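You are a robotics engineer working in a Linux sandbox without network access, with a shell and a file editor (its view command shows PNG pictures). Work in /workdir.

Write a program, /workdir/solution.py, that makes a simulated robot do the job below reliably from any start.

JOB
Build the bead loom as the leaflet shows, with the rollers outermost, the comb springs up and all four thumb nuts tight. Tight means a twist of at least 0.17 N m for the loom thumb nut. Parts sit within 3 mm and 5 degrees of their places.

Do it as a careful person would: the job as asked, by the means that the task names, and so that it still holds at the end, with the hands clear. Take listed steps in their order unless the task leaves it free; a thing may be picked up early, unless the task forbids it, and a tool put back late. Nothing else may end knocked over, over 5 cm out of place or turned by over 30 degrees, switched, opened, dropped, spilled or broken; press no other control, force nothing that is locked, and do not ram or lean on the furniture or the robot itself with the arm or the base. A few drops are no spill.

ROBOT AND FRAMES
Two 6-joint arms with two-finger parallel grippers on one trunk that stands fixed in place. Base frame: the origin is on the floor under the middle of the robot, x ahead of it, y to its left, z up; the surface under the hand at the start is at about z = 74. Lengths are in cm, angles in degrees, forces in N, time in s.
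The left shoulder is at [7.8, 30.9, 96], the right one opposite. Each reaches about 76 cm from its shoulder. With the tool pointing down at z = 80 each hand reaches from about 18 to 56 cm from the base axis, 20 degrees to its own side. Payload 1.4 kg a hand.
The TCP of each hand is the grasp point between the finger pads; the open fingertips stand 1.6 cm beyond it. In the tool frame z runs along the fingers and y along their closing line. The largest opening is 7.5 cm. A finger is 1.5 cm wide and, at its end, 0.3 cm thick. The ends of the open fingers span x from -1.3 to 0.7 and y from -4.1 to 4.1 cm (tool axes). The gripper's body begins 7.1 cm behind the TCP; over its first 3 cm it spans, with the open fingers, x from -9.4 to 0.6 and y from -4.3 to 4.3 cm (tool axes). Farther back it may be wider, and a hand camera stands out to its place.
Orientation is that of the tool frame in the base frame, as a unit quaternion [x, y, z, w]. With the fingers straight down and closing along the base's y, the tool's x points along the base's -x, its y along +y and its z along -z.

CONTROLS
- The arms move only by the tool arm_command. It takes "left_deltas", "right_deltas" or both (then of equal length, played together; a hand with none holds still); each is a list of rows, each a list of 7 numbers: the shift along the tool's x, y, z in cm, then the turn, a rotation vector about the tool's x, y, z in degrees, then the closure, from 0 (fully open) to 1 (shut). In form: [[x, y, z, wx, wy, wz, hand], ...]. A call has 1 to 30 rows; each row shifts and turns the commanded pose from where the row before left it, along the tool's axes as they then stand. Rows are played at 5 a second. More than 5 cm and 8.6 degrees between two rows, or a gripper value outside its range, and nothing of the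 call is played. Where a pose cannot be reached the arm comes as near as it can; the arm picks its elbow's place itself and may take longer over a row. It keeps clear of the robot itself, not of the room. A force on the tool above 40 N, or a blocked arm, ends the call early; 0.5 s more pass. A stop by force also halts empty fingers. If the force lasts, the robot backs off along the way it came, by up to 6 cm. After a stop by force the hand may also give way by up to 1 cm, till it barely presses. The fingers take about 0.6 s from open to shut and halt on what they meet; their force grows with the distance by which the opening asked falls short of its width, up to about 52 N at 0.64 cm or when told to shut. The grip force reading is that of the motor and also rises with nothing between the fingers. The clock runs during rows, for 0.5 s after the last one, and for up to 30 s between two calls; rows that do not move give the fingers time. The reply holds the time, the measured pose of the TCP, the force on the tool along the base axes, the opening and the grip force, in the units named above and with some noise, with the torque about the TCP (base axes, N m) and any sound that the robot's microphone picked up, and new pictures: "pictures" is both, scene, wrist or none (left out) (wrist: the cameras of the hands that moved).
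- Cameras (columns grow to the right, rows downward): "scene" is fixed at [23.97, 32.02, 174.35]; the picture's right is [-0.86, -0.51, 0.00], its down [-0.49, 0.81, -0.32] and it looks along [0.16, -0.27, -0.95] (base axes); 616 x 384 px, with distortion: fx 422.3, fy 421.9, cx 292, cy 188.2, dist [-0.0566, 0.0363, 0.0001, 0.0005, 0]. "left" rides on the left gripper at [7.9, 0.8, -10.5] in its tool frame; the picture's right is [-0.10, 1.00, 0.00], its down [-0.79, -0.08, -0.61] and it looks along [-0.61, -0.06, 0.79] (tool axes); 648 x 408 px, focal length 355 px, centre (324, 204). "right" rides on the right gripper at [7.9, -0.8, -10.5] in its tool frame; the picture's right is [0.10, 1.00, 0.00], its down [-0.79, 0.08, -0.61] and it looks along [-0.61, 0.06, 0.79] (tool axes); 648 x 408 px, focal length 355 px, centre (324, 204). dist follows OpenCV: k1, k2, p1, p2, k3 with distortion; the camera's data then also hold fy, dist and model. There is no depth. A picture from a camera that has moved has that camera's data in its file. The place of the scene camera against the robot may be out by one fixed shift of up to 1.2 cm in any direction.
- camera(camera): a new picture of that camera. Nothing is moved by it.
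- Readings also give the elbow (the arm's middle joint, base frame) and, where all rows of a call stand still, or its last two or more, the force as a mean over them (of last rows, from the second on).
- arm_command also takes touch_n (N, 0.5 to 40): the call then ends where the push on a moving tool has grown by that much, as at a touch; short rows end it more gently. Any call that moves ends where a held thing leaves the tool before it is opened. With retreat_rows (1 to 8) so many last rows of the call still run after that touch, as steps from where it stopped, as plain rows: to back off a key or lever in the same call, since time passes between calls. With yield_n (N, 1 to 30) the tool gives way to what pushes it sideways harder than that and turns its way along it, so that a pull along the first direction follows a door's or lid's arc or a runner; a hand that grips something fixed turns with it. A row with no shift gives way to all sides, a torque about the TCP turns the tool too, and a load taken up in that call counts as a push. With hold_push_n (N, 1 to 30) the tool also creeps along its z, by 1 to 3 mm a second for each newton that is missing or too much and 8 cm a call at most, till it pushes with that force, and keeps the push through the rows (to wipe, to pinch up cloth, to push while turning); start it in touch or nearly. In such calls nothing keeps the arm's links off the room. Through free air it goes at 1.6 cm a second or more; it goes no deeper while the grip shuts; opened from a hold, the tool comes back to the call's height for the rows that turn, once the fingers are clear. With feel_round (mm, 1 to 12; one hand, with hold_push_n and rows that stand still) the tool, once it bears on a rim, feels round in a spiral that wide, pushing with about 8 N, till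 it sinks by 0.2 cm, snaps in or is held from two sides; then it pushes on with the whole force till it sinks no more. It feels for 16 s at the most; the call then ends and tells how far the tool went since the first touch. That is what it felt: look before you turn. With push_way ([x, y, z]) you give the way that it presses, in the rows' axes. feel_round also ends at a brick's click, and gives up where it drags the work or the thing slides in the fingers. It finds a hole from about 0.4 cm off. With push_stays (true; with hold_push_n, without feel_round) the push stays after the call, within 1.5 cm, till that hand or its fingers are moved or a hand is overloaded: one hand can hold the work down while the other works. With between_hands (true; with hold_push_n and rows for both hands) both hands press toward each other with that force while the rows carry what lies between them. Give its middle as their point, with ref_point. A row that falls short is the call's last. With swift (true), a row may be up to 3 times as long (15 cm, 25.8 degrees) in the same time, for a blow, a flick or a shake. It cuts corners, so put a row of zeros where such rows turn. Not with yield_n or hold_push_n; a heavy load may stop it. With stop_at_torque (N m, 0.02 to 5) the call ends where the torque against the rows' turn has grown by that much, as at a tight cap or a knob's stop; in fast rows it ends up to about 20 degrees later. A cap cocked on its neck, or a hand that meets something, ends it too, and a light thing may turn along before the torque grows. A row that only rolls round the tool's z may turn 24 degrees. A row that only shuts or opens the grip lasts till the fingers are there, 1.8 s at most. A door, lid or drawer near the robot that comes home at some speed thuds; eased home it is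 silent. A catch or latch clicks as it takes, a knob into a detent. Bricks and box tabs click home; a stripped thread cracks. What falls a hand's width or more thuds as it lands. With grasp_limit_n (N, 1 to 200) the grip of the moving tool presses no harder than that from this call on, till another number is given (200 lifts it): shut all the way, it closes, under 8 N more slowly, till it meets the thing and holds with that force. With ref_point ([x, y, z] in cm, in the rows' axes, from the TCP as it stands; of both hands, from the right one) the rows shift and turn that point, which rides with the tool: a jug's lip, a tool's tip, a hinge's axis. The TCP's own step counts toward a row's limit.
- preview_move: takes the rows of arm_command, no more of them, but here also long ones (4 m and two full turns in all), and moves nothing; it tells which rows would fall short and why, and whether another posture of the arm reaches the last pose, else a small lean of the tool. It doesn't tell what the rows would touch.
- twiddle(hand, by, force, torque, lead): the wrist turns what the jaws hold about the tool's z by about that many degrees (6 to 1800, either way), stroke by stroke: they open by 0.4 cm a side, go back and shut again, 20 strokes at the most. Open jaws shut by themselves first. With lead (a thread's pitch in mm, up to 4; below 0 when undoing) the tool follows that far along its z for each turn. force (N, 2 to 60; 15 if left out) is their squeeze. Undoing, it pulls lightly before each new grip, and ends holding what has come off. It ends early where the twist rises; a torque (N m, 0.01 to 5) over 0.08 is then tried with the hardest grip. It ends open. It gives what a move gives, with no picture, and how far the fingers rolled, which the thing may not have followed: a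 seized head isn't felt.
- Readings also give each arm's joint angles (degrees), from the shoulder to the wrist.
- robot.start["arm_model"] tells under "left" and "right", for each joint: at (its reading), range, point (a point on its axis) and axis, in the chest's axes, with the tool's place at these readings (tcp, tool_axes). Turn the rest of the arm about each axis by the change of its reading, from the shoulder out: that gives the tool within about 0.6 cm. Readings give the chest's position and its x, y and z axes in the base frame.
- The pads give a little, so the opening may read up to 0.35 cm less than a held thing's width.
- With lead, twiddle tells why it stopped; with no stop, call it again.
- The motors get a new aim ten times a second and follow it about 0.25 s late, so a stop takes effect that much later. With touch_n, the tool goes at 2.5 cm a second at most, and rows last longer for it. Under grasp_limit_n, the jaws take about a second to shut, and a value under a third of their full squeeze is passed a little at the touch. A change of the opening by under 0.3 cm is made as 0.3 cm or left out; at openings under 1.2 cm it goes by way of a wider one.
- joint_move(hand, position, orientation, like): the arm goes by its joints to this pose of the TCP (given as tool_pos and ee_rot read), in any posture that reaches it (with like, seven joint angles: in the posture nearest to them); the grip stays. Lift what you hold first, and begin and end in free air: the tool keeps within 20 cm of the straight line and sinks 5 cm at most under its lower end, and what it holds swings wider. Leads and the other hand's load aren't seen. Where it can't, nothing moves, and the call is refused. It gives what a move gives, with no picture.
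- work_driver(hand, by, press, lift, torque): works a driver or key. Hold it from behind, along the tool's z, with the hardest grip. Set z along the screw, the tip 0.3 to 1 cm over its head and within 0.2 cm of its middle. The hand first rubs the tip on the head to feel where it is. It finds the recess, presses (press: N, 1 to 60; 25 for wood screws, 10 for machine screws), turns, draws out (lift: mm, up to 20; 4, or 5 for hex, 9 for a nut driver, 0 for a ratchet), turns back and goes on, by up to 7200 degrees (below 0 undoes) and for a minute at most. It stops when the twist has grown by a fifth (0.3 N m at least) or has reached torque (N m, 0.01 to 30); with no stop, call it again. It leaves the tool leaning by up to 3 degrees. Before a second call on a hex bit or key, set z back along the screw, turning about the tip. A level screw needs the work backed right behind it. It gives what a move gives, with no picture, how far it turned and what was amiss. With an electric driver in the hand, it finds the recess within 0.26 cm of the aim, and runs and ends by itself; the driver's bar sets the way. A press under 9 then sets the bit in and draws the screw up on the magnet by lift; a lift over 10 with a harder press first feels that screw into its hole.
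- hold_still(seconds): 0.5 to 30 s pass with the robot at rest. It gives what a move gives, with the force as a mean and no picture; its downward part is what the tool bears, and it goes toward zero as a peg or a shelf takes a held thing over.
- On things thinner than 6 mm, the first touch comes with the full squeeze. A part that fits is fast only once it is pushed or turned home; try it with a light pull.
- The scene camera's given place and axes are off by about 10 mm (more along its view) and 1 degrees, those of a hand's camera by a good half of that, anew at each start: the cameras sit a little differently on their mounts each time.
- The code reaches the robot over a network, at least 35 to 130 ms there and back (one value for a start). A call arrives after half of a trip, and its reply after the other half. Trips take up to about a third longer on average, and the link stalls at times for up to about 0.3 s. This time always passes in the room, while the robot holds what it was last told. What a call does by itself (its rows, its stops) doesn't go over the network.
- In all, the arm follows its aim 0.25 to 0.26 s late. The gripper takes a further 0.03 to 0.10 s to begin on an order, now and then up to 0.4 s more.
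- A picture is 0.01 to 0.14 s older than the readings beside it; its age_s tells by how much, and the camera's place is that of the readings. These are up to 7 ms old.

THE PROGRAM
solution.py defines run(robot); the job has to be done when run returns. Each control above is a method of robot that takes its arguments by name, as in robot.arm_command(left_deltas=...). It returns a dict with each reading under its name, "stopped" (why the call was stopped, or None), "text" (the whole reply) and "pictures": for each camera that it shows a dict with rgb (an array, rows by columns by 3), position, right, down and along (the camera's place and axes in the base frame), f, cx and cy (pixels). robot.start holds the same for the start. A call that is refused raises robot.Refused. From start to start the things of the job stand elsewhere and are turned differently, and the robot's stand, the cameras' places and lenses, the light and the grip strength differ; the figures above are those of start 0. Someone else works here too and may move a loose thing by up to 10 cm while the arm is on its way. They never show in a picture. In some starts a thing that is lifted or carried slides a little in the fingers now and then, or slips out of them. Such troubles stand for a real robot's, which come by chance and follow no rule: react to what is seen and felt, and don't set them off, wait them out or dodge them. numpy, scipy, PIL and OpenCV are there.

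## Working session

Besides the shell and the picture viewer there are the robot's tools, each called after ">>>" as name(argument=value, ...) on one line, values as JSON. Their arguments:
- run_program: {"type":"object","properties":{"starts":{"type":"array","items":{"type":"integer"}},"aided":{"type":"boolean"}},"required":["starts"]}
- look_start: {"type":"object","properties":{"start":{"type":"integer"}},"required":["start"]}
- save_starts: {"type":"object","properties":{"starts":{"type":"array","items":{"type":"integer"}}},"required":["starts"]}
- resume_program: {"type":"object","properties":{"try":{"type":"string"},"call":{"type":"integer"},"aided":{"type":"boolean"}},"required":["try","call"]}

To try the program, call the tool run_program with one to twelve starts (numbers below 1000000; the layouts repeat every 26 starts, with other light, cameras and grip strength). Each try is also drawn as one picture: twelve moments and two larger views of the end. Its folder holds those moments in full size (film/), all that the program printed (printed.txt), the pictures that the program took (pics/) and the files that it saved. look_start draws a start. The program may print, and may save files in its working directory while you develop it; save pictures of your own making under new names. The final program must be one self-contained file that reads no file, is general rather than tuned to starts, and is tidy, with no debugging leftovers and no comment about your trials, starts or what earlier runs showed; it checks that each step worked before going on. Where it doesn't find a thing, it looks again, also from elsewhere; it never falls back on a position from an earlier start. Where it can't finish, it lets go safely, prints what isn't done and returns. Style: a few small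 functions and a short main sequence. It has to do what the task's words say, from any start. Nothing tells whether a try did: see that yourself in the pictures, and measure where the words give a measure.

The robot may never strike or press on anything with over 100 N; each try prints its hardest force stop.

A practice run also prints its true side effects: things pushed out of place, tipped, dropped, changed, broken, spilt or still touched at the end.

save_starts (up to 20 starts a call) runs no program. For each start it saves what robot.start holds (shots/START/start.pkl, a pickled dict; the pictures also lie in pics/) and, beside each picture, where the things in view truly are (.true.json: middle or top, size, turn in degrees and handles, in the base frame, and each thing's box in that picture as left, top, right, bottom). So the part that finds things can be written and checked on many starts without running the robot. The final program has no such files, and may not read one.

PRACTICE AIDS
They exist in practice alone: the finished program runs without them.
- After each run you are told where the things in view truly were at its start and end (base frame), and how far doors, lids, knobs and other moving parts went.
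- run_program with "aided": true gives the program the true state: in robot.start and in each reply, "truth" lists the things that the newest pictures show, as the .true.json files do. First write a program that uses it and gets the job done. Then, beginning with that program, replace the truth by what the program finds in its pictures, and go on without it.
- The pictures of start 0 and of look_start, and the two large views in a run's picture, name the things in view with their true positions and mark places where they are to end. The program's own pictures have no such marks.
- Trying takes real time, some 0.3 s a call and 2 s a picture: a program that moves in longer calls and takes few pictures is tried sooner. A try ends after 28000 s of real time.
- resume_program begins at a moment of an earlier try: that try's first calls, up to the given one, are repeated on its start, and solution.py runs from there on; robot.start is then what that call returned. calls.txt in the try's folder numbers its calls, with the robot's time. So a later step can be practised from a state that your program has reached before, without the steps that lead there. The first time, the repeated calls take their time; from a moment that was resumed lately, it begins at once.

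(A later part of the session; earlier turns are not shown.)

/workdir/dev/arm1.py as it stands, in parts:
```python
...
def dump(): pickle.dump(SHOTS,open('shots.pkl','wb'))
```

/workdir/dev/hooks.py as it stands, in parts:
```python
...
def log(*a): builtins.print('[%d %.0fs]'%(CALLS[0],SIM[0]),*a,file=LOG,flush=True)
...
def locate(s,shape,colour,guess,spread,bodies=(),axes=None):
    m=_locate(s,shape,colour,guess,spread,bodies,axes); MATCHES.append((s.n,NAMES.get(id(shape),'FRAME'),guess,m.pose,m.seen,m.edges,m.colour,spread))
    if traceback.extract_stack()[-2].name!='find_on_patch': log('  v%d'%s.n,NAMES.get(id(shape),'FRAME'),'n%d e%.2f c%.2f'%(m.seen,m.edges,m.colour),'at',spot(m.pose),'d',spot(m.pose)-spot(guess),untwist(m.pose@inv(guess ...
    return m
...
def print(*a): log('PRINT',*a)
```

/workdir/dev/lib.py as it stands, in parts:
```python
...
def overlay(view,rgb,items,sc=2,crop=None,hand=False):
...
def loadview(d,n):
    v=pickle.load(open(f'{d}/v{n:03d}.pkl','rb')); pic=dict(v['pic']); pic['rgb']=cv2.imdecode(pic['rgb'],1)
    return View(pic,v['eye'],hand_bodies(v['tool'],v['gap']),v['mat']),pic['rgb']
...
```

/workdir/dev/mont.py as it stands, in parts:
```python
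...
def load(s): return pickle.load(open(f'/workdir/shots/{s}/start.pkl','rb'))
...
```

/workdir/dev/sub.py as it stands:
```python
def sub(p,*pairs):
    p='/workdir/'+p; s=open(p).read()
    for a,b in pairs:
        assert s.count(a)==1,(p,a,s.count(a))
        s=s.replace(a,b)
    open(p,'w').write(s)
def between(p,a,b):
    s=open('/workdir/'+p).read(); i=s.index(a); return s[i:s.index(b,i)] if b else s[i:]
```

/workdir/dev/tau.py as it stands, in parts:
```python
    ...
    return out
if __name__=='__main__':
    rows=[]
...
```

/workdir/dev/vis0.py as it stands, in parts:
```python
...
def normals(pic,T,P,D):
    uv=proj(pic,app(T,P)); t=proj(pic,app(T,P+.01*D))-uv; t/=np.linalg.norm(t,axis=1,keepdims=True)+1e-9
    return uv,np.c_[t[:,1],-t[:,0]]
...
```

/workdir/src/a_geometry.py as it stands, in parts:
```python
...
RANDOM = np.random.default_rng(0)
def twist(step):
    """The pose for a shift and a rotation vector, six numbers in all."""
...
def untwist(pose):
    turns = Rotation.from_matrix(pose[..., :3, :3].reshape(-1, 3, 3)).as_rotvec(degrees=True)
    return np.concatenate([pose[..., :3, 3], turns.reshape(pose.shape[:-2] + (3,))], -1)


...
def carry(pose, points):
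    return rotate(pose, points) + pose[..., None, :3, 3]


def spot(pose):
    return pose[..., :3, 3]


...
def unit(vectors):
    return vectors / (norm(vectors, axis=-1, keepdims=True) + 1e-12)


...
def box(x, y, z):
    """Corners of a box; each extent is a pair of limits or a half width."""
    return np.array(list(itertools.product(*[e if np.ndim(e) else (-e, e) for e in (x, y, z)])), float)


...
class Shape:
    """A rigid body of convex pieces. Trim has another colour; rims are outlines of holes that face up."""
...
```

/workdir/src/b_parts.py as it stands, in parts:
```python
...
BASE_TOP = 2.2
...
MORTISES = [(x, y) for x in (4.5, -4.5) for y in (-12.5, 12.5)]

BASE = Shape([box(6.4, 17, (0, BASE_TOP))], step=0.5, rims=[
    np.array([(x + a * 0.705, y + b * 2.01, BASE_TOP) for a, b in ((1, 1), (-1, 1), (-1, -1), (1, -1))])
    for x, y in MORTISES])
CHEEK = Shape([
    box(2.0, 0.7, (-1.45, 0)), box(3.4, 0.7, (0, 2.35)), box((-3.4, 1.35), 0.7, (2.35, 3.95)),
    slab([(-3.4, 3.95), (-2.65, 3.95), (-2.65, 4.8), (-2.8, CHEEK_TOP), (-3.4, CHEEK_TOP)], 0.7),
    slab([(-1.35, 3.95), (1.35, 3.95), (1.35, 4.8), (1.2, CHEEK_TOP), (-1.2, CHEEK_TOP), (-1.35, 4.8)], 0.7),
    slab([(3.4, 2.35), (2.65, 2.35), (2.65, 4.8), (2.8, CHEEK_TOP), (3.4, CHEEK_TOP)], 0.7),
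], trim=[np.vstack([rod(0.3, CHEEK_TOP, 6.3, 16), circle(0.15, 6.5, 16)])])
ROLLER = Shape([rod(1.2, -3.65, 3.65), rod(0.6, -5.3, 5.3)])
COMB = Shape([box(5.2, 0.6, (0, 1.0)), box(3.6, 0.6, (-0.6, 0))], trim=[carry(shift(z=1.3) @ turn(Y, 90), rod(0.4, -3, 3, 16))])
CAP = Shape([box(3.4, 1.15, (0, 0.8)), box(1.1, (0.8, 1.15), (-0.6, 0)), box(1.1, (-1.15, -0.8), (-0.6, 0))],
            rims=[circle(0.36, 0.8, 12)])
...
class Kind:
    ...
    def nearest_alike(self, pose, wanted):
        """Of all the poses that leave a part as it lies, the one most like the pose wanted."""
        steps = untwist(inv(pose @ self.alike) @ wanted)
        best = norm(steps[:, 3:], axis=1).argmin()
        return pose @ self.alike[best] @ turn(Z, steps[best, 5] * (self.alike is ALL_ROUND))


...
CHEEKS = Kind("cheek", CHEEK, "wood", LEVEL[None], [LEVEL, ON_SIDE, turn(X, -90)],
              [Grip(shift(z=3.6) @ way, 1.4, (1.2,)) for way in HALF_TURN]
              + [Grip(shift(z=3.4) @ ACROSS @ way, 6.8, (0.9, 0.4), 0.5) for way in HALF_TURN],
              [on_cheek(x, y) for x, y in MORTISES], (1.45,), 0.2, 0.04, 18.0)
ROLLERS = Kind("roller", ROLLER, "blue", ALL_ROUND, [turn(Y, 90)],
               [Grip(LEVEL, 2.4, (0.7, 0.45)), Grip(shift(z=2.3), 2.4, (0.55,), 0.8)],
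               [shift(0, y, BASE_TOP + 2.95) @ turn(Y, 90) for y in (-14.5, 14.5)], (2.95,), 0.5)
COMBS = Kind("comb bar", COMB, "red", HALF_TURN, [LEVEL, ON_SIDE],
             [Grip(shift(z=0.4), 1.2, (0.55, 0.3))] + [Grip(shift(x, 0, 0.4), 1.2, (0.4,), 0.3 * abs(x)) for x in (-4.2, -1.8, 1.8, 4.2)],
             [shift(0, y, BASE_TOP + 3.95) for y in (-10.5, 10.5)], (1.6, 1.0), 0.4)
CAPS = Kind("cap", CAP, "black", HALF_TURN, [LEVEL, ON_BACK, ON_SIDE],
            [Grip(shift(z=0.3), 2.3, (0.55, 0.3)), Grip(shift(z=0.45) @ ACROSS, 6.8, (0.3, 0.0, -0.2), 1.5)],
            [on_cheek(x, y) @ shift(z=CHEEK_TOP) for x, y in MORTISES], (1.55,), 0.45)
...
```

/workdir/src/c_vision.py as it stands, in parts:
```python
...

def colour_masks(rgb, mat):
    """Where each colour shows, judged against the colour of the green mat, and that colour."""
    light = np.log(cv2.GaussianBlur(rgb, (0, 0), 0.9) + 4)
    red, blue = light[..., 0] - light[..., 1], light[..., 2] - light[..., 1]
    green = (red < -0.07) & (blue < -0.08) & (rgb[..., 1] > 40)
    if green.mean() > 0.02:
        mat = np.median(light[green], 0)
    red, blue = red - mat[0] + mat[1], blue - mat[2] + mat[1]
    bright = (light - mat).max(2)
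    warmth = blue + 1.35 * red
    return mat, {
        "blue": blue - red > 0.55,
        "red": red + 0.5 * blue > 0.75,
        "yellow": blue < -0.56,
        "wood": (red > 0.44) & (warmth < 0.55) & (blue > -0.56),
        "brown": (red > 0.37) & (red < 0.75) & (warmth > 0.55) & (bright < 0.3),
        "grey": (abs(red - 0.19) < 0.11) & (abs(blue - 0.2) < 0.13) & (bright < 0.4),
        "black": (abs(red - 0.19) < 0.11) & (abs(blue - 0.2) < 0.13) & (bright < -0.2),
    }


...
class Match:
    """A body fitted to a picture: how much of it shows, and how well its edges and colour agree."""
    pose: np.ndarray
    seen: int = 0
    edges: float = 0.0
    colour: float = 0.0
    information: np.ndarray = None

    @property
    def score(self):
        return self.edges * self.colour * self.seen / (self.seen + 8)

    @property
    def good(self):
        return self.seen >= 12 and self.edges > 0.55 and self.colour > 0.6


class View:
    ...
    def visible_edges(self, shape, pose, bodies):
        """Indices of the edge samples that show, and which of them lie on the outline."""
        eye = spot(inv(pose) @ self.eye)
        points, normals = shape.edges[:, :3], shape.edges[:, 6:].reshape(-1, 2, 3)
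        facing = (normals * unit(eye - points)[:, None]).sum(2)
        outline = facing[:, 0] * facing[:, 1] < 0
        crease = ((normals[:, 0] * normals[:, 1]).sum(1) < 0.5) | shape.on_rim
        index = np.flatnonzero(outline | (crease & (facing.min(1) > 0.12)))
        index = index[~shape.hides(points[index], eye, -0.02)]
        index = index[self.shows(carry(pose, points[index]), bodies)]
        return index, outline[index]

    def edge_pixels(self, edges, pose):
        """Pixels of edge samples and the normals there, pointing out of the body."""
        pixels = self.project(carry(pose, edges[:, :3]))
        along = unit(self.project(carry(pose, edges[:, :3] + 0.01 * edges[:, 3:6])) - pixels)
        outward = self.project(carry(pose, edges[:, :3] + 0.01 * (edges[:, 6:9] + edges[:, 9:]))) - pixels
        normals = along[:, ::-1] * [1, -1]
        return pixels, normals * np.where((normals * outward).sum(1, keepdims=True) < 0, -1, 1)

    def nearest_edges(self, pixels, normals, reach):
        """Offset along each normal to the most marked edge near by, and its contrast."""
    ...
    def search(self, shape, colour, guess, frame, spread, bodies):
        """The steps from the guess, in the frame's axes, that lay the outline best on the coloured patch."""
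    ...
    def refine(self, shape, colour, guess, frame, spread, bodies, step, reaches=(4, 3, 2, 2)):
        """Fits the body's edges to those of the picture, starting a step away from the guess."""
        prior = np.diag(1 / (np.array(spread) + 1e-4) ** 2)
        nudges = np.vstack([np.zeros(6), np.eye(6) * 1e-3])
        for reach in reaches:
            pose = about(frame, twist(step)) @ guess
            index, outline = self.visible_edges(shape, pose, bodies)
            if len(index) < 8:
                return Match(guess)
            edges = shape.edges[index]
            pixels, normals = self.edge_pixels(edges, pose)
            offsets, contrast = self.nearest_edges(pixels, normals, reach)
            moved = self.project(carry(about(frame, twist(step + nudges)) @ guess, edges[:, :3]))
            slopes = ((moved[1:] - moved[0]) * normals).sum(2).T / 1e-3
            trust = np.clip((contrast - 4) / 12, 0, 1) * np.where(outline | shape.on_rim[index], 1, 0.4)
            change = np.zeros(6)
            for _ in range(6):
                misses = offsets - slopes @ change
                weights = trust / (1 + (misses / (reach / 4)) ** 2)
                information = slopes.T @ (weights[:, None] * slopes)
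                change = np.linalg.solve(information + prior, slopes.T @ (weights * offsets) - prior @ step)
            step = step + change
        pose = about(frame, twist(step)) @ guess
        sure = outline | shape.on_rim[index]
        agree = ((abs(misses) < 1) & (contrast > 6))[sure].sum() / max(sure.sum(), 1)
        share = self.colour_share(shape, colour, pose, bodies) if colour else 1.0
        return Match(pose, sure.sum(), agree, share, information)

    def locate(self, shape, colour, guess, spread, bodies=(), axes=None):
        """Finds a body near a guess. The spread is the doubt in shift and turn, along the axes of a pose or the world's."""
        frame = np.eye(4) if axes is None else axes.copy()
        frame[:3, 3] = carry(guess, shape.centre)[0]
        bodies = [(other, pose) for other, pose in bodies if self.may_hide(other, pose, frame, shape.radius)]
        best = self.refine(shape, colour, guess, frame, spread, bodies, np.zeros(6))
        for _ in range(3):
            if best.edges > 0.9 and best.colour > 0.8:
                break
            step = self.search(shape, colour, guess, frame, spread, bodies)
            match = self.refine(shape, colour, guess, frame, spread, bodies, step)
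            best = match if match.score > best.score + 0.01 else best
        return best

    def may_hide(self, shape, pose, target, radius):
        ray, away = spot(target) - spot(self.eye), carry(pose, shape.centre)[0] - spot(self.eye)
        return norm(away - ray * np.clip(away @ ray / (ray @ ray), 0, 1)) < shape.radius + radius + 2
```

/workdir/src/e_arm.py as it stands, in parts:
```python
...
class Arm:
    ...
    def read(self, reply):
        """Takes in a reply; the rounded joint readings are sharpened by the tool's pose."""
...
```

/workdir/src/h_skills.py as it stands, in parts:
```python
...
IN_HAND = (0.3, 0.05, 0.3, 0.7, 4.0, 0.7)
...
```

View /workdir/view/a.png

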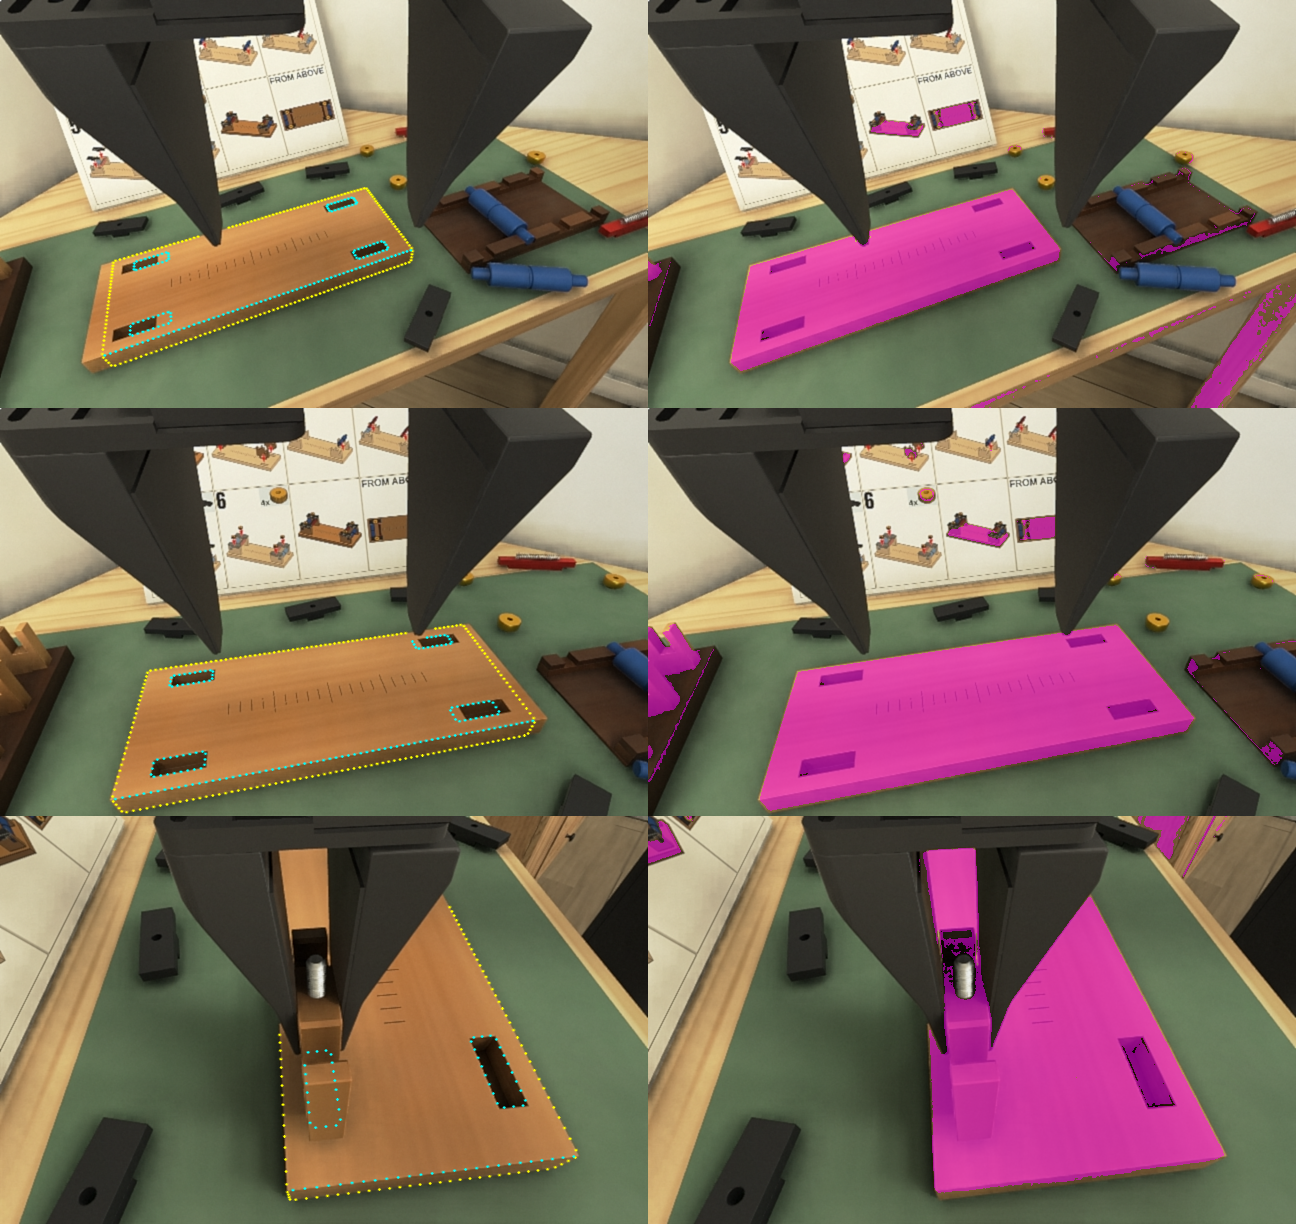

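```bash
cd /workdir; cat > /tmp/t1.py <<'EOF'
exec(open('/workdir/dev/lib.py').read())
def base(dl):
    return Shape([box(6.4, 17+dl, (0, BASE_TOP))], step=0.5, rims=[np.array([(x + a * 0.705, y+np.sign(y)*dl + b * 2.01, BASE_TOP) for a, b in ((1, 1), (-1, 1), (-1, -1), (1, -1))]) for x, y in MORTISES])
for run,ns in (('017_start19',(2,3,8,9,11)),('017_start0',(2,)),('017_start4',(2,)),('017_start16',(2,))):
  d='/workdir/runs/'+run; M=pickle.load(open(d+'/matches.pkl','rb'))
  for n in ns:
    view,rgb=loadview(d,n); m=[m for m in M if m[0]==n and m[1] in('BASE','FRAME')][-1]; out=[]
    for dl in (-.5,-.25,0,.25,.5,.75,1):
        B=base(dl); best=None
        for k in range(12):
            g=m[3]@twist(RANDOM.normal(size=6)*[.2,.6,.2,.3,.3,.3]*(k>0)); fr=g.copy(); fr[:3,3]=carry(g,BASE.centre)[0]
            r=view.refine(B,'wood',g,fr,(3,3,3,5,5,5),[],np.zeros(6),(12,10,8,6,4,3,2,2))
            if r.seen>.8*m[4] and (best is None or r.edges>best.edges): best=r
        out.append(best.edges)
    print(run,n,np.array(out))
EOF
python3 /tmp/t1.py; ls runs/017_start19 | grep -v pkl; python3 - <<'EOF'
import json,glob
for f in glob.glob('/workdir/shots/19/**/*.true.json',recursive=True):
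    d=json.load(open(f)); print(f,[t for t in (d if isinstance(d,list) else d.get('things',d)) if 'base' in t['name']])
EOF
```

```text
017_start19 2 [0.79 0.77 0.79 0.99 0.93 0.89 0.86]
017_start19 3 [0.78 0.79 0.82 0.98 0.94 0.9  0.86]
017_start19 8 [0.7  0.73 1.   0.97 0.84 0.74 0.79]
017_start19 9 [0.85 0.94 0.94 0.81 0.87 0.85 0.81]
017_start19 11 [0.75 0.76 0.78 0.96 0.87 0.82 0.77]
017_start0 2 [0.79 0.77 0.77 0.99 0.94 0.92 0.87]
017_start4 2 [0.82 0.85 0.85 1.   0.95 0.94 0.95]
017_start16 2 [0.76 0.78 0.82 0.97 0.9  0.87 0.82]
calls.txt
film
film.png
log.txt
pics
printed.txt
solution.py
/workdir/shots/19/pics/000_scene.true.json [{'name': 'loom base', 'centre': [47.3, 14.2, 75.1], 'size': [34.0, 12.8, 2.2], 'yaw': -90.0, 'tilt': 0, 'foot_top_z': [74.0, 76.2], 'box': [201, 147, 342, 205]}]
/workdir/shots/19/pics/000_right.true.json [{'name': 'loom base', 'centre': [47.3, 14.2, 75.1], 'size': [34.0, 12.8, 2.2], 'yaw': -90.0, 'tilt': 0, 'foot_top_z': [74.0, 76.2], 'box': [371, 160, 648, 308]}]
/workdir/shots/19/pics/000_left.true.json [{'name': 'loom base', 'centre': [47.3, 14.2, 75.1], 'size': [34.0, 12.8, 2.2], 'yaw': -90.0, 'tilt': 0, 'foot_top_z': [74.0, 76.2], 'box': [0, 228, 245, 331]}]
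```

```bash
cd /workdir; cat > dev/bund.py <<'EOF'
exec(open('/workdir/dev/lib.py').read())
def base(dl):
    return Shape([box(6.4, 17+dl, (0, BASE_TOP))], step=0.5, rims=[np.array([(x + a * 0.705, y+np.sign(y)*dl + b * 2.01, BASE_TOP) for a, b in ((1, 1), (-1, 1), (-1, -1), (1, -1))]) for x, y in MORTISES])
B=[base(dl) for dl in (0,.25)]; OBS=[]
for run in ('017_start19','017_start0','017_start4','017_start16'):
  d='/workdir/runs/'+run; M=pickle.load(open(d+'/matches.pkl','rb'))
  for n in sorted({m[0] for m in M if m[1]=='BASE'}):
    view,rgb=loadview(d,n); m=[m for m in M if m[0]==n and m[1]=='BASE'][-1]; best=None
    for b in B:
        for k in range(8):
            g=m[3]@twist(RANDOM.normal(size=6)*[.3,.6,.3,.3,.3,.3]*(k>0)); fr=g.copy(); fr[:3,3]=carry(g,BASE.centre)[0]
            r=view.refine(b,'wood',g,fr,(3,3,3,5,5,5),[],np.zeros(6),(12,10,8,6,4,3,2,2))
            if r.seen>.8*m[4] and (best is None or r.edges>best[0].edges): best=r,b
    r,b=best
    if r.edges<.93: continue
    idx,o=view.visible_edges(b,r.pose,[]); px,nn=view.edge_pixels(b.edges[idx],r.pose); off,con=view.nearest_edges(px,nn,3); ok=(con>8)&(abs(off)<2)
    E=b.edges[idx][ok].copy(); 
    if b is B[1]:
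        y=E[:,1]; rim=b.on_rim[idx][ok]; E[:,1]=np.where(rim,y-np.sign(y)*.25,y*17/17.25)
    OBS.append((run,n,inv(view.eye)@r.pose,E,b.on_rim[idx][ok],o[ok],(px+off[:,None]*nn)[ok],nn[ok]))
pickle.dump(OBS,open('/tmp/obs.pkl','wb')); print(len(OBS))
EOF
python3 dev/bund.py
cat > dev/bund2.py <<'EOF'
exec(open('/workdir/dev/lib.py').read())
OBS=pickle.load(open('/tmp/obs.pkl','rb'))
N=['f','aspect','k1','cx','cy','len','wid','bottom','cham','mx','my','mw','ml','bias']
def res(p,T,E,rim,o,px,nn):
    g=dict(zip(N,p)); P=E[:,:3].copy(); body=~rim
    P[body,1]*=1+g['len']/17; P[body,0]*=1+g['wid']/6.4; P[body&(E[:,2]<.01),2]+=g['bottom']
    P[body&o]-=g['cham']*(E[:,6:9]+E[:,9:])[body&o]/2
    c=np.sign(P[:,:2])*[4.5,12.5]; P[rim,:2]=(np.sign(P[:,:2])*[4.5+g['mx'],12.5+g['my']]+(P[:,:2]-c)*[1+g['mw']/.705,1+g['ml']/2.01])[rim]
    L=carry(T,P); u=L[:,:2]/L[:,2:]; u=u*(1+g['k1']*(u**2).sum(1,keepdims=True)); u=u*(354.7+g['f'])*[1+g['aspect']/100,1]+[323.5+g['cx'],203.5+g['cy']]
    return ((u-px)*nn).sum(1)+g['bias']*(body&o)
def fit(free,obs):
    p=np.zeros(len(N)); Ts=[o[2].copy() for o in obs]; ix=[N.index(f) for f in free]
    for it in range(8):
        A=np.eye(len(ix))*1e-6; b=np.zeros(len(ix)); keep=[]; R=[]
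        for T,o in zip(Ts,obs):
            r=res(p,T,*o[3:]); w=1/(1+(r/(1.5 if it<3 else .5))**2); R.append(r)
            J=np.array([(res(p,T@twist(e*1e-3),*o[3:])-r)/1e-3 for e in np.eye(6)]).T
            G=np.array([(res(p+np.eye(len(N))[i]*1e-3,T,*o[3:])-r)/1e-3 for i in ix]).reshape(len(ix),len(r)).T
            H=inv(J.T@(w[:,None]*J)+1e-4*np.eye(6)); C=J.T@(w[:,None]*G); A+=G.T@(w[:,None]*G)-C.T@H@C; b+=G.T@(w*r)-C.T@H@J.T@(w*r); keep.append((H,C,J.T@(w*r)))
        d=-np.linalg.solve(A,b) if ix else np.zeros(0); p[ix]+=d
        Ts=[T@twist(-H@(g+C@d)) for T,(H,C,g) in zip(Ts,keep)]
    R=np.concatenate(R); print('mean|r| %.3f'%abs(R).mean(),{f:round(p[i],3) for f,i in zip(free,ix)}); return p,Ts
if __name__=='__main__':
  for free in ([],['aspect'],['f'],['k1'],['len','my'],['bottom','cham'],['bottom','cham','bias','mx','my','mw','ml'],['f','aspect','k1','cx','cy'],[n for n in N if n!='wid']): fit(free,OBS)
EOF
python3 dev/bund2.py
```

```text
49
mean|r| 0.326 {}
mean|r| 0.306 {'aspect': np.float64(1.069)}
mean|r| 0.326 {'f': np.float64(-0.238)}
mean|r| 0.326 {'k1': np.float64(-0.002)}
mean|r| 0.303 {'len': np.float64(0.205), 'my': np.float64(0.154)}
mean|r| 0.137 {'bottom': np.float64(0.281), 'cham': np.float64(-0.014)}
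mean|r| 0.132 {'bottom': np.float64(0.277), 'cham': np.float64(-0.002), 'bias': np.float64(0.071), 'mx': np.float64(-0.003), 'my': np.float64(0.001), 'mw': np.float64(-0.01), 'ml': np.float64(-0.008)}
mean|r| 0.234 {'f': np.float64(-16.616), 'aspect': np.float64(3.963), 'k1': np.float64(0.002), 'cx': np.float64(-0.611), 'cy': np.float64(5.909)}
mean|r| 0.131 {'f': np.float64(-1.78), 'aspect': np.float64(0.078), 'k1': np.float64(-0.002), 'cx': np.float64(-0.183), 'cy': np.float64(-1.597), 'len': np.float64(-0.002), 'bottom': np.float64(0.269), 'cham': np.float64(-0.009), 'mx': np.float64(-0.003), 'my': np.float64(-0.001), 'mw': np.float64(-0.01), 'ml': np.float64(-0.009), 'bias': np.float64(0.029)}
```

```bash
cd /workdir; sed -i 's/BASE = Shape(\[box(6.4, 17, (0, BASE_TOP))\]/BASE = Shape([box(6.4, 17, (0.28, BASE_TOP))]/' src/b_parts.py
cat > dev/dims.py <<'EOF'
# dims.py SHAPE runs... : corrections to the model's distinct coordinates
exec(open('/workdir/dev/lib.py').read())
name=sys.argv[1]; S=globals()[name]; OBS=[]; rnd=name in('ROLLER','NUT')
for d in sorted(sum([glob.glob('/workdir/runs/'+r+'*') for r in sys.argv[2:]],[])):
  M=pickle.load(open(d+'/matches.pkl','rb'))
  for n in sorted({m[0] for m in M if m[1]==name}):
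    ms=[m for m in M if m[0]==n and m[1]==name]; m=max(ms,key=lambda m:m[5]*m[6]*(m[4]>20))
    if m[5]<.75 or m[6]<.7 or m[4]<20: continue
    view,rgb=loadview(d,n); tool=view.hand[0][1]; held=norm(spot(tool)-carry(m[3],S.centre)[0])<2.5
    if any(norm(spot(o[1])-spot(m[3]))<1 and o[0]==d and o[2]==held and norm(o[3]-spot(view.eye))<1.5 for o in OBS): continue
    idx,o=view.visible_edges(S,m[3],[]); px,nn=view.edge_pixels(S.edges[idx],m[3]); off,con=view.nearest_edges(px,nn,4); ok=(con>8)&(abs(off)<4)
    OBS.append((d,m[3],held,spot(view.eye),inv(view.eye)@m[3],S.edges[idx][ok],(px+off[:,None]*nn)[ok],nn[ok],S.coloured[idx][ok]|S.on_rim[idx][ok],S.on_rim[idx][ok]))
print(len(OBS),'views',sum(o[2] for o in OBS),'held')
def feats(o):
    E=o[5]; P=E[:,:3]; F={}
    for i,p in enumerate(P):
        tag='' if o[8][i] else 'trim '
        if name=='COMB' and tag:
            v=p-[p[0],0,1.3]; F.setdefault('trim r',np.zeros_like(P))[i]=unit(v); F.setdefault('trim z',np.zeros_like(P))[i]=[0,0,1]; continue
        if rnd or tag or o[9][i]:
            F.setdefault(tag+'r%.1f'%norm(p[:2]),np.zeros_like(P))[i]=unit(p*[1,1,0]); axes=[2]
        else: axes=[0,1,2]
        for a in axes:
            if abs(E[i,3+a])<.01:
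                v=p[a] if a==2 and not rnd else abs(p[a]); F.setdefault(tag+'xyz'[a]+'%.2f'%v+('' if a<2 or o[2] or p[2]>S.corners[:,2].min()+.01 or rnd else ' lying'),np.zeros_like(P))[i,a]=1 if a==2 and not rnd else np.sign(p[a])
    return F
FE=[feats(o) for o in OBS]; N=sorted({k for f in FE for k in f}); p=np.zeros(len(N)); Ts=[o[4] for o in OBS]
def res(p,T,o,F):
    P=o[5][:,:3]+sum(F[k]*p[N.index(k)] for k in F); L=carry(T,P); return ((L[:,:2]/L[:,2:]*354.7+[323.5,203.5]-o[6])*o[7]).sum(1)
for it in range(10):
    A=np.eye(len(N))*100; b=100*p; keep=[]; R=[]
    for T,o,F in zip(Ts,OBS,FE):
        r=res(p,T,o,F); w=1/(1+(r/(2 if it<4 else .7))**2); R.append(r)
        J=np.array([(res(p,T@twist(e*1e-3),o,F)-r)/1e-3 for e in np.eye(6)]).T; G=np.zeros((len(r),len(N)))
        for k in F: G[:,N.index(k)]=(res(p+np.eye(len(N))[N.index(k)]*1e-3,T,o,F)-r)/1e-3
        H=inv(J.T@(w[:,None]*J)+np.diag([1,1,1,.1,.1,.1])); C=J.T@(w[:,None]*G); A+=G.T@(w[:,None]*G)-C.T@H@C; b+=G.T@(w*r)-C.T@H@J.T@(w*r); keep.append((H,C,J.T@(w*r)))
    d=-np.linalg.solve(A,b); p+=d; Ts=[T@twist(-H@(g+C@d)) for T,(H,C,g) in zip(Ts,keep)]
    if it in(0,9): print('median|r| %.3f'%np.median(abs(np.concatenate(R))))
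print('  '.join('%s:%+.2f(%d)'%(k,v,sum((norm(f[k],axis=1)>0).sum() for f in FE if k in f)) for k,v in zip(N,p)))
EOF
for s in CHEEK ROLLER COMB CAP NUT; do echo $s; python3 dev/dims.py $s 017 016; done
```

```text
CHEEK
ROLLER
COMB
CAP
NUTTraceback (most recent call last):
  File "/workdir/dev/dims.py", line 5, in <module>
    M=pickle.load(open(d+'/matches.pkl','rb'))
                  ~~~~^^^^^^^^^^^^^^^^^^^^^^^
FileNotFoundError: [Errno 2] No such file or directory: '/workdir/runs/016_start0/matches.pkl'
Traceback (most recent call last):
  File "/workdir/dev/dims.py", line 5, in <module>
    M=pickle.load(open(d+'/matches.pkl','rb'))
                  ~~~~^^^^^^^^^^^^^^^^^^^^^^^
FileNotFoundError: [Errno 2] No such file or directory: '/workdir/runs/016_start0/matches.pkl'
Traceback (most recent call last):
  File "/workdir/dev/dims.py", line 5, in <module>
    M=pickle.load(open(d+'/matches.pkl','rb'))
                  ~~~~^^^^^^^^^^^^^^^^^^^^^^^
FileNotFoundError: [Errno 2] No such file or directory: '/workdir/runs/016_start0/matches.pkl'
Traceback (most recent call last):
  File "/workdir/dev/dims.py", line 5, in <module>
    M=pickle.load(open(d+'/matches.pkl','rb'))
                  ~~~~^^^^^^^^^^^^^^^^^^^^^^^
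FileNotFoundError: [Errno 2] No such file or directory: '/workdir/runs/016_start0/matches.pkl'
Traceback (most recent call last):
  File "/workdir/dev/dims.py", line 5, in <module>
    M=pickle.load(open(d+'/matches.pkl','rb'))
                  ~~~~^^^^^^^^^^^^^^^^^^^^^^^
FileNotFoundError: [Errno 2] No such file or directory: '/workdir/runs/016_start0/matches.pkl'
```

```bash
cd /workdir; for s in CHEEK ROLLER COMB CAP NUT; do echo $s; python3 dev/dims.py $s 017 2>&1 | tail -4; done
```

```text
CHEEK
81 views 40 held
median|r| 0.297
median|r| 0.269
trim r0.1:+0.06(274)  trim r0.2:+0.02(126)  trim r0.3:-0.00(1157)  trim z6.30:+0.02(366)  trim z6.50:-0.05(274)  x1.20:+0.04(67)  x1.35:+0.01(1128)  x2.00:-0.02(239)  x2.65:-0.01(1242)  x2.80:-0.06(18)  x3.40:-0.03(3554)  y0.70:-0.01(7786)  z-1.45:+0.09(259)  z-1.45 lying:-0.11(142)  z0.00:+0.03(624)  z2.35:+0.03(279)  z3.95:+0.01(515)  z4.80:+0.01(717)  z4.95:-0.01(2218)
ROLLER
21 views 5 held
median|r| 0.321
median|r| 0.248
r0.6:+0.02(1106)  r1.2:+0.05(1676)  z3.65:-0.00(681)  z5.30:-0.03(770)
COMB
25 views 7 held
median|r| 0.390
median|r| 0.322
trim r:+0.00(1511)  trim z:+0.00(1511)  x3.60:+0.11(54)  x5.20:+0.05(478)  y0.60:+0.00(2044)  z-0.60 lying:+0.01(346)  z0.00:-0.01(225)  z1.00:-0.06(1551)
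CAP
25 views 7 held
median|r| 0.204
median|r| 0.142
r0.3:-0.01(271)  x1.10:-0.02(58)  x3.40:-0.01(786)  y0.80:+0.04(8)  y1.15:-0.01(1497)  z-0.60 lying:+0.04(103)  z0.00:+0.01(388)  z0.80:-0.04(1709)
NUT
6 views 0 held
median|r| 0.443
median|r| 0.266
r0.3:-0.04(72)  r1.2:-0.05(336)  z0.70:+0.03(336)
```

```bash
cd /workdir; cat > /tmp/t2.py <<'EOF'
exec(open('/workdir/dev/lib.py').read())
ims=[]
for run,n in (('017_start4',31),('017_start4',32),('017_start19',40),('017_start4',63),('017_start4',50)):
    d='/workdir/runs/'+run; M=pickle.load(open(d+'/matches.pkl','rb')); view,rgb=loadview(d,n); m=[m for m in M if m[0]==n and m[1]=='CHEEK'][0]
    ims.append(overlay(view,rgb,[(CHEEK,m[3])],3,(270,90,380,370) if n!=50 else (220,90,440,370)))
cv2.imwrite('/workdir/view/a.png',np.hstack(ims))
EOF
python3 /tmp/t2.py
```

```text
(no output)
```

View /workdir/view/a.png

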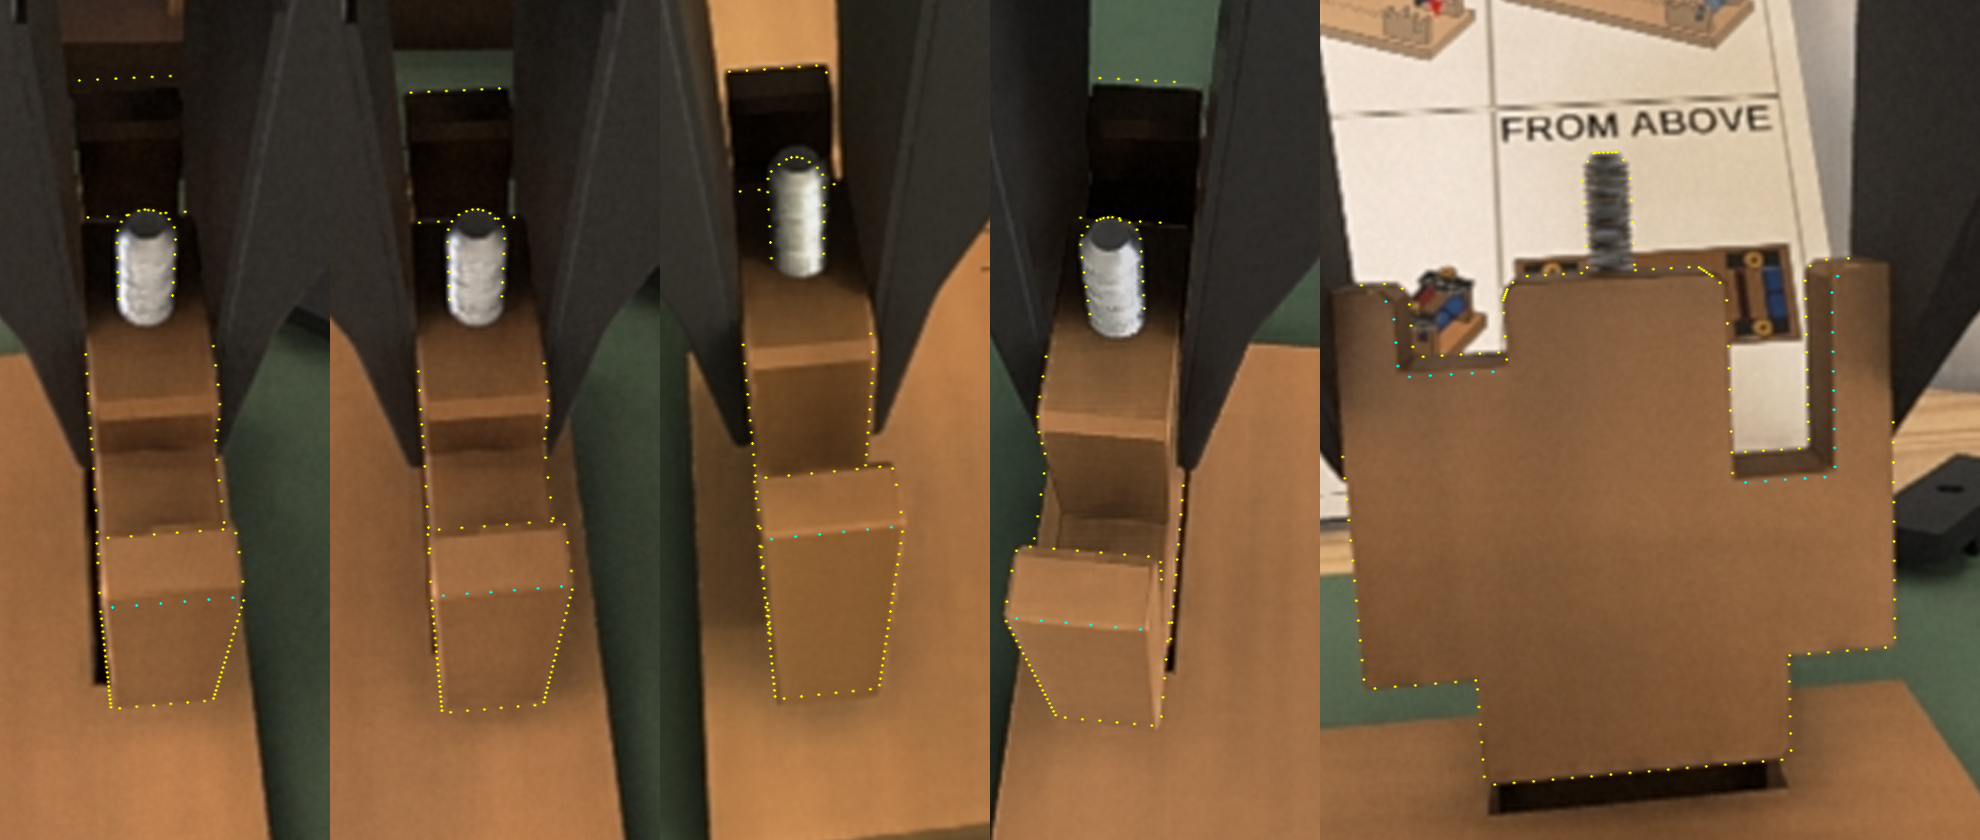

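```bash
cd /workdir; cat > dev/inhand.py <<'EOF'
# scatter of the in-hand fit over the views of one hold, from disturbed guesses
exec(open('/workdir/dev/lib.py').read())
import re
KIND={'CHEEK':CHEEKS,'ROLLER':ROLLERS,'COMB':COMBS,'CAP':CAPS}; HOLDS=[]
for d in sorted(glob.glob('/workdir/runs/%s*'%(sys.argv[1] if len(sys.argv)>1 else '017'))):
    M=pickle.load(open(d+'/matches.pkl','rb')); cur=None
    for l in open(d+'/log.txt'):
        if '] PUT' in l: cur=[]; HOLDS.append((d,cur))
        elif 'LOWER' in l or 'RECOVER' in l: cur=None
        elif cur is not None and (m:=re.search(r' v(\d+) (CHEEK|ROLLER|COMB|CAP) ',l)):
            n=int(m[1])
            if n not in [c[0] for c in cur]: cur.append((n,m[2],[x for x in M if x[0]==n and x[1]==m[2]][-1][3]))
t0=time.time(); ALL={}
for d,cur in HOLDS:
    if len(cur)<2: continue
    kind=KIND[cur[0][1]]; views=[loadview(d,c[0])[0] for c in cur[:4]]; tools=[v.hand[0][1] for v in views]
    held=inv(tools[-1])@cur[len(views)-1][2]; low=carry(cur[-1][2],kind.shape.corners)[:,2].min(); foot=carry(inv(cur[-1][2]),np.r_[spot(cur[-1][2])[:2],low])[0]
    R=[];E=[]; rng=np.random.default_rng(1)
    for v,T in zip(views,tools):
        for k in range(3):
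            g=T@twist(rng.normal(size=6)*[.15,.03,.15,.3,1.5,.3])@held
            m=v.locate(kind.shape,kind.colour,g,IN_HAND,axes=T); P=tools[-1]@inv(T)@m.pose
            P=kind.nearest_alike(P,cur[len(views)-1][2]); R.append(np.r_[carry(P,foot)[0],untwist(P@inv(cur[len(views)-1][2]))[3:]]); E.append(m.edges)
    R=np.array(R); dev=R-np.median(R,0); ALL.setdefault(kind.name,[]).append(dev)
    if len(sys.argv)>2: print(d[-8:],cur[0][:2],'e %.2f'%np.mean(E),'sd',dev.std(0),'max',abs(dev).max(0)[:3])
for k,v in ALL.items(): v=np.vstack(v); print(k,len(v),'rms',np.sqrt((v**2).mean(0)),'>.1:',(norm(v[:,:2],axis=1)>.1).mean().round(2))
print('time',time.time()-t0)
EOF
python3 dev/inhand.py 017 v
```

```text
7_start0 (33, 'CHEEK') e 0.88 sd [0.01 0.02 0.01 0.24 0.1  0.09] max [0.03 0.06 0.03]
7_start0 (46, 'CHEEK') e 0.83 sd [0.01 0.06 0.06 0.46 0.11 0.27] max [0.04 0.11 0.13]
7_start0 (83, 'CHEEK') e 0.81 sd [0.01 0.07 0.14 0.47 0.08 0.2 ] max [0.03 0.16 0.33]
7_start0 (108, 'CHEEK') e 0.91 sd [0.02 0.   0.01 0.03 0.2  0.09] max [0.03 0.01 0.02]
7_start0 (121, 'CHEEK') e 0.70 sd [0.04 0.05 0.03 0.4  0.3  0.15] max [0.07 0.12 0.06]
7_start0 (128, 'CHEEK') e 0.86 sd [0.06 0.   0.01 0.05 0.69 0.06] max [0.19 0.01 0.02]
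7_start0 (162, 'ROLLER') e 0.74 sd [0.07 0.03 0.05 0.05 0.34 0.3 ] max [0.14 0.06 0.08]
7_start0 (194, 'ROLLER') e 0.83 sd [0.01 0.   0.01 0.01 0.1  0.04] max [0.03 0.01 0.03]
_start16 (32, 'CHEEK') e 0.74 sd [0.01 0.11 0.15 1.11 0.09 0.11] max [0.02 0.34 0.34]
_start16 (45, 'CHEEK') e 0.79 sd [0.02 0.17 0.13 1.89 0.15 0.12] max [0.05 0.47 0.32]
_start16 (54, 'CHEEK') e 0.86 sd [0.01 0.1  0.12 1.45 0.08 0.12] max [0.02 0.25 0.4 ]
_start16 (94, 'CHEEK') e 0.84 sd [0.01 0.07 0.09 1.02 0.13 0.08] max [0.02 0.2  0.31]
_start16 (103, 'CHEEK') e 0.81 sd [0.03 0.16 0.09 0.69 0.22 0.19] max [0.07 0.34 0.24]
_start16 (110, 'ROLLER') e 0.97 sd [0.01 0.   0.01 0.   0.03 0.02] max [0.01 0.   0.02]
_start16 (117, 'ROLLER') e 0.91 sd [0.02 0.   0.02 0.   0.15 0.02] max [0.04 0.   0.04]
_start16 (124, 'COMB') e 0.94 sd [0.02 0.01 0.05 0.2  0.44 0.07] max [0.03 0.01 0.09]
_start16 (156, 'COMB') e 0.95 sd [0.04 0.01 0.03 0.36 0.17 0.08] max [0.14 0.03 0.11]
_start16 (178, 'COMB') e 0.93 sd [0.03 0.01 0.03 0.27 0.3  0.03] max [0.05 0.02 0.04]
_start16 (196, 'CAP') e 0.90 sd [0.01 0.04 0.05 0.43 0.26 0.18] max [0.02 0.1  0.13]
_start16 (203, 'CAP') e 0.94 sd [0.01 0.02 0.03 0.25 0.24 0.06] max [0.02 0.05 0.06]
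_start19 (32, 'CHEEK') e 0.69 sd [0.02 0.12 0.21 1.62 0.19 0.11] max [0.05 0.36 0.49]
7_start4 (31, 'CHEEK') e 0.76 sd [0.02 0.07 0.08 0.63 0.18 0.1 ] max [0.05 0.2  0.23]
7_start4 (40, 'CHEEK') e 0.73 sd [0.01 0.06 0.09 1.26 0.11 0.14] max [0.01 0.15 0.32]
7_start4 (49, 'CHEEK') e 0.87 sd [0.03 0.   0.   0.02 0.41 0.12] max [0.06 0.   0.01]
7_start4 (63, 'CHEEK') e 0.84 sd [0.01 0.02 0.03 0.24 0.08 0.11] max [0.01 0.06 0.07]
7_start4 (76, 'CHEEK') e 0.86 sd [0.01 0.   0.   0.03 0.12 0.12] max [0.02 0.   0.  ]
cheek 189 rms [0.02 0.08 0.1  0.96 0.24 0.14] >.1: 0.14
roller 42 rms [0.04 0.02 0.03 0.03 0.21 0.16] >.1: 0.05
comb bar 36 rms [0.03 0.01 0.04 0.29 0.34 0.06] >.1: 0.03
cap 21 rms [0.01 0.04 0.05 0.37 0.25 0.12] >.1: 0.05
time 20.396809339523315
```

```bash
cd /workdir; cp -r src /tmp/src_017; python3 - <<'EOF'
exec(open('dev/sub.py').read())
sub('src/c_vision.py',
('''    information: np.ndarray = None

    @property
    def score(self):
        return self.edges * self.colour * self.seen / (self.seen + 8)
''','''    closeness: float = 0.0
    step: np.ndarray = None
    information: np.ndarray = None

    @property
    def score(self):
        return self.closeness * self.colour * self.seen / (self.seen + 8)
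'''),
('''(normals[:, 0] * normals[:, 1]).sum(1) < 0.5) | shape.on_rim''','''(normals[:, 0] * normals[:, 1]).sum(1) < 0.75) | shape.on_rim'''),
('''        return Match(pose, sure.sum(), agree, share, information)
''','''        closeness = (np.exp(-(misses / 0.9) ** 2) * np.clip((contrast - 3) / 4, 0, 1)).mean()
        closeness -= 0.2 * step @ prior @ step / len(index)
        return Match(pose, sure.sum(), agree, share, closeness, step, information + prior)
'''),
('''            best = match if match.score > best.score + 0.01 else best
        return best
''','''            best = match if match.score > best.score + 0.01 else best
        return self.polish(best, lambda step: self.refine(shape, colour, guess, frame, spread, bodies, step, (3, 2, 2)))

    @staticmethod
    def polish(best, refine):
        """A fit can miss a few edges that alone hold it in some direction; so it is begun anew a little way along each."""
        if best.good:
            stiffness, directions = np.linalg.eigh(best.information * np.outer(PART_SCALE, PART_SCALE))
            for hop in (directions / np.sqrt(stiffness)).T[:2] * PART_SCALE:
                best = max([best] + [refine(best.step + size * hop) for size in (-7, -3, 3, 7)], key=lambda match: match.score)
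        return best
'''),
('''def colour_masks(''','''PART_SCALE = np.repeat([1.0, 15.0], 3)


def colour_masks('''))
EOF
python3 dev/inhand.py 017 v | grep -v -E "ROLLER|CAP'|COMB"
```

```text
7_start0 (33, 'CHEEK') e 0.88 sd [0.01 0.04 0.02 0.43 0.04 0.07] max [0.01 0.08 0.05]
7_start0 (46, 'CHEEK') e 0.83 sd [0.01 0.04 0.03 0.42 0.08 0.2 ] max [0.03 0.12 0.09]
7_start0 (83, 'CHEEK') e 0.83 sd [0.02 0.09 0.05 0.95 0.19 0.25] max [0.07 0.17 0.1 ]
7_start0 (108, 'CHEEK') e 0.90 sd [0.01 0.   0.01 0.03 0.1  0.09] max [0.02 0.01 0.01]
7_start0 (121, 'CHEEK') e 0.72 sd [0.04 0.06 0.03 0.52 0.38 0.17] max [0.08 0.14 0.06]
7_start0 (128, 'CHEEK') e 0.86 sd [0.06 0.01 0.01 0.05 0.69 0.06] max [0.19 0.01 0.02]
_start16 (32, 'CHEEK') e 0.74 sd [0.01 0.15 0.13 1.37 0.09 0.17] max [0.02 0.39 0.27]
_start16 (45, 'CHEEK') e 0.81 sd [0.02 0.13 0.13 1.38 0.14 0.1 ] max [0.04 0.32 0.32]
_start16 (54, 'CHEEK') e 0.85 sd [0.01 0.12 0.12 1.73 0.08 0.14] max [0.02 0.29 0.43]
_start16 (94, 'CHEEK') e 0.81 sd [0.02 0.09 0.07 1.55 0.16 0.17] max [0.05 0.18 0.21]
_start16 (103, 'CHEEK') e 0.82 sd [0.04 0.18 0.09 2.21 0.3  0.2 ] max [0.09 0.4  0.21]
_start19 (32, 'CHEEK') e 0.66 sd [0.02 0.12 0.16 1.22 0.2  0.11] max [0.05 0.41 0.5 ]
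7_start4 (31, 'CHEEK') e 0.70 sd [0.03 0.15 0.1  1.74 0.29 0.09] max [0.07 0.33 0.3 ]
7_start4 (40, 'CHEEK') e 0.74 sd [0.01 0.15 0.16 2.15 0.1  0.14] max [0.03 0.47 0.45]
7_start4 (49, 'CHEEK') e 0.88 sd [0.03 0.   0.   0.03 0.38 0.12] max [0.06 0.   0.01]
7_start4 (63, 'CHEEK') e 0.84 sd [0.01 0.03 0.05 0.18 0.09 0.17] max [0.02 0.07 0.08]
7_start4 (76, 'CHEEK') e 0.86 sd [0.01 0.   0.   0.02 0.16 0.13] max [0.02 0.   0.  ]
cheek 189 rms [0.03 0.1  0.09 1.26 0.25 0.15] >.1: 0.18
roller 42 rms [0.04 0.02 0.03 0.03 0.22 0.17] >.1: 0.1
comb bar 36 rms [0.03 0.01 0.03 0.3  0.35 0.07] >.1: 0.03
cap 21 rms [0.01 0.04 0.05 0.44 0.25 0.12] >.1: 0.0
time 30.26060652732849
```

```bash
cd /workdir; cat > /tmp/t2.py <<'EOF'
exec(open('/workdir/dev/lib.py').read())
ims=[]
for run,n in (('017_start16',45),('017_start4',41),('017_start16',103)):
    d='/workdir/runs/'+run; M=pickle.load(open(d+'/matches.pkl','rb')); view,rgb=loadview(d,n); m=[m for m in M if m[0]==n and m[1]=='CHEEK'][0]; T=view.hand[0][1]
    sol=[]
    for k in range(14):
        g=T@twist(RANDOM.normal(size=6)*[.15,.03,.15,.3,1.5,.3])@inv(T)@m[3]; r=view.locate(CHEEK,'wood',g,IN_HAND,axes=T)
        sol.append((r.score,r.edges,untwist(inv(m[3])@r.pose),r))
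    sol.sort(key=lambda s:-s[0])
    for s in sol[::2]: print(n,'%.3f %.2f'%s[:2],s[2])
    g=lambda im:(255*(im/255.)**.6).astype(np.uint8)
    ims+=[overlay(view,g(rgb),[(CHEEK,sol[0][3].pose)],4,(285,100,365,350)),overlay(view,g(rgb),[],4,(285,100,365,350))]
cv2.imwrite('/workdir/view/a.png',np.hstack(ims))
EOF
python3 /tmp/t2.py
```

```text
45 0.652 0.84 [ 0.   -0.02  0.   -0.18 -0.07 -0.19]
45 0.647 0.84 [-0.   -0.01  0.   -0.03 -0.06 -0.09]
45 0.645 0.84 [ 0.01 -0.01 -0.   -0.05 -0.08 -0.08]
45 0.598 0.72 [ 0.32 -0.02 -0.19 -0.12 -1.17 -0.65]
45 0.509 0.71 [-0.23 -0.02 -0.19 -0.24  3.29 -0.03]
45 0.507 0.71 [-0.23 -0.   -0.19 -0.05  3.27 -0.02]
45 0.484 0.79 [ 0.08  0.01 -0.36  0.04  5.28 -0.39]
41 0.603 0.77 [0.09 0.   0.08 0.06 0.05 0.02]
41 0.601 0.82 [0.01 0.   0.04 0.05 0.51 0.06]
41 0.600 0.82 [0.02 0.   0.04 0.03 0.5  0.05]
41 0.596 0.82 [ 0.03 -0.    0.05  0.03  0.47  0.15]
41 0.592 0.81 [ 0.01 -0.01  0.02 -0.1   0.5   0.11]
41 0.591 0.81 [ 0.   -0.01  0.02 -0.09  0.52  0.11]
41 0.477 0.71 [-0.08  0.01 -0.02  0.1   3.61  0.01]
103 0.652 0.83 [ 0.01  0.   -0.    0.03 -0.07 -0.01]
103 0.651 0.83 [-0.01  0.    0.01  0.05 -0.01 -0.01]
103 0.649 0.83 [ 0.03  0.01 -0.02  0.07 -0.21  0.13]
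103 0.649 0.83 [ 0.01 -0.   -0.    0.   -0.11 -0.06]
103 0.646 0.83 [ 0.01  0.01 -0.    0.05 -0.07  0.07]
103 0.642 0.83 [-0.02 -0.01  0.02 -0.05  0.04 -0.16]
103 0.636 0.84 [-0.04  0.04  0.03  0.46  0.17  0.21]
```

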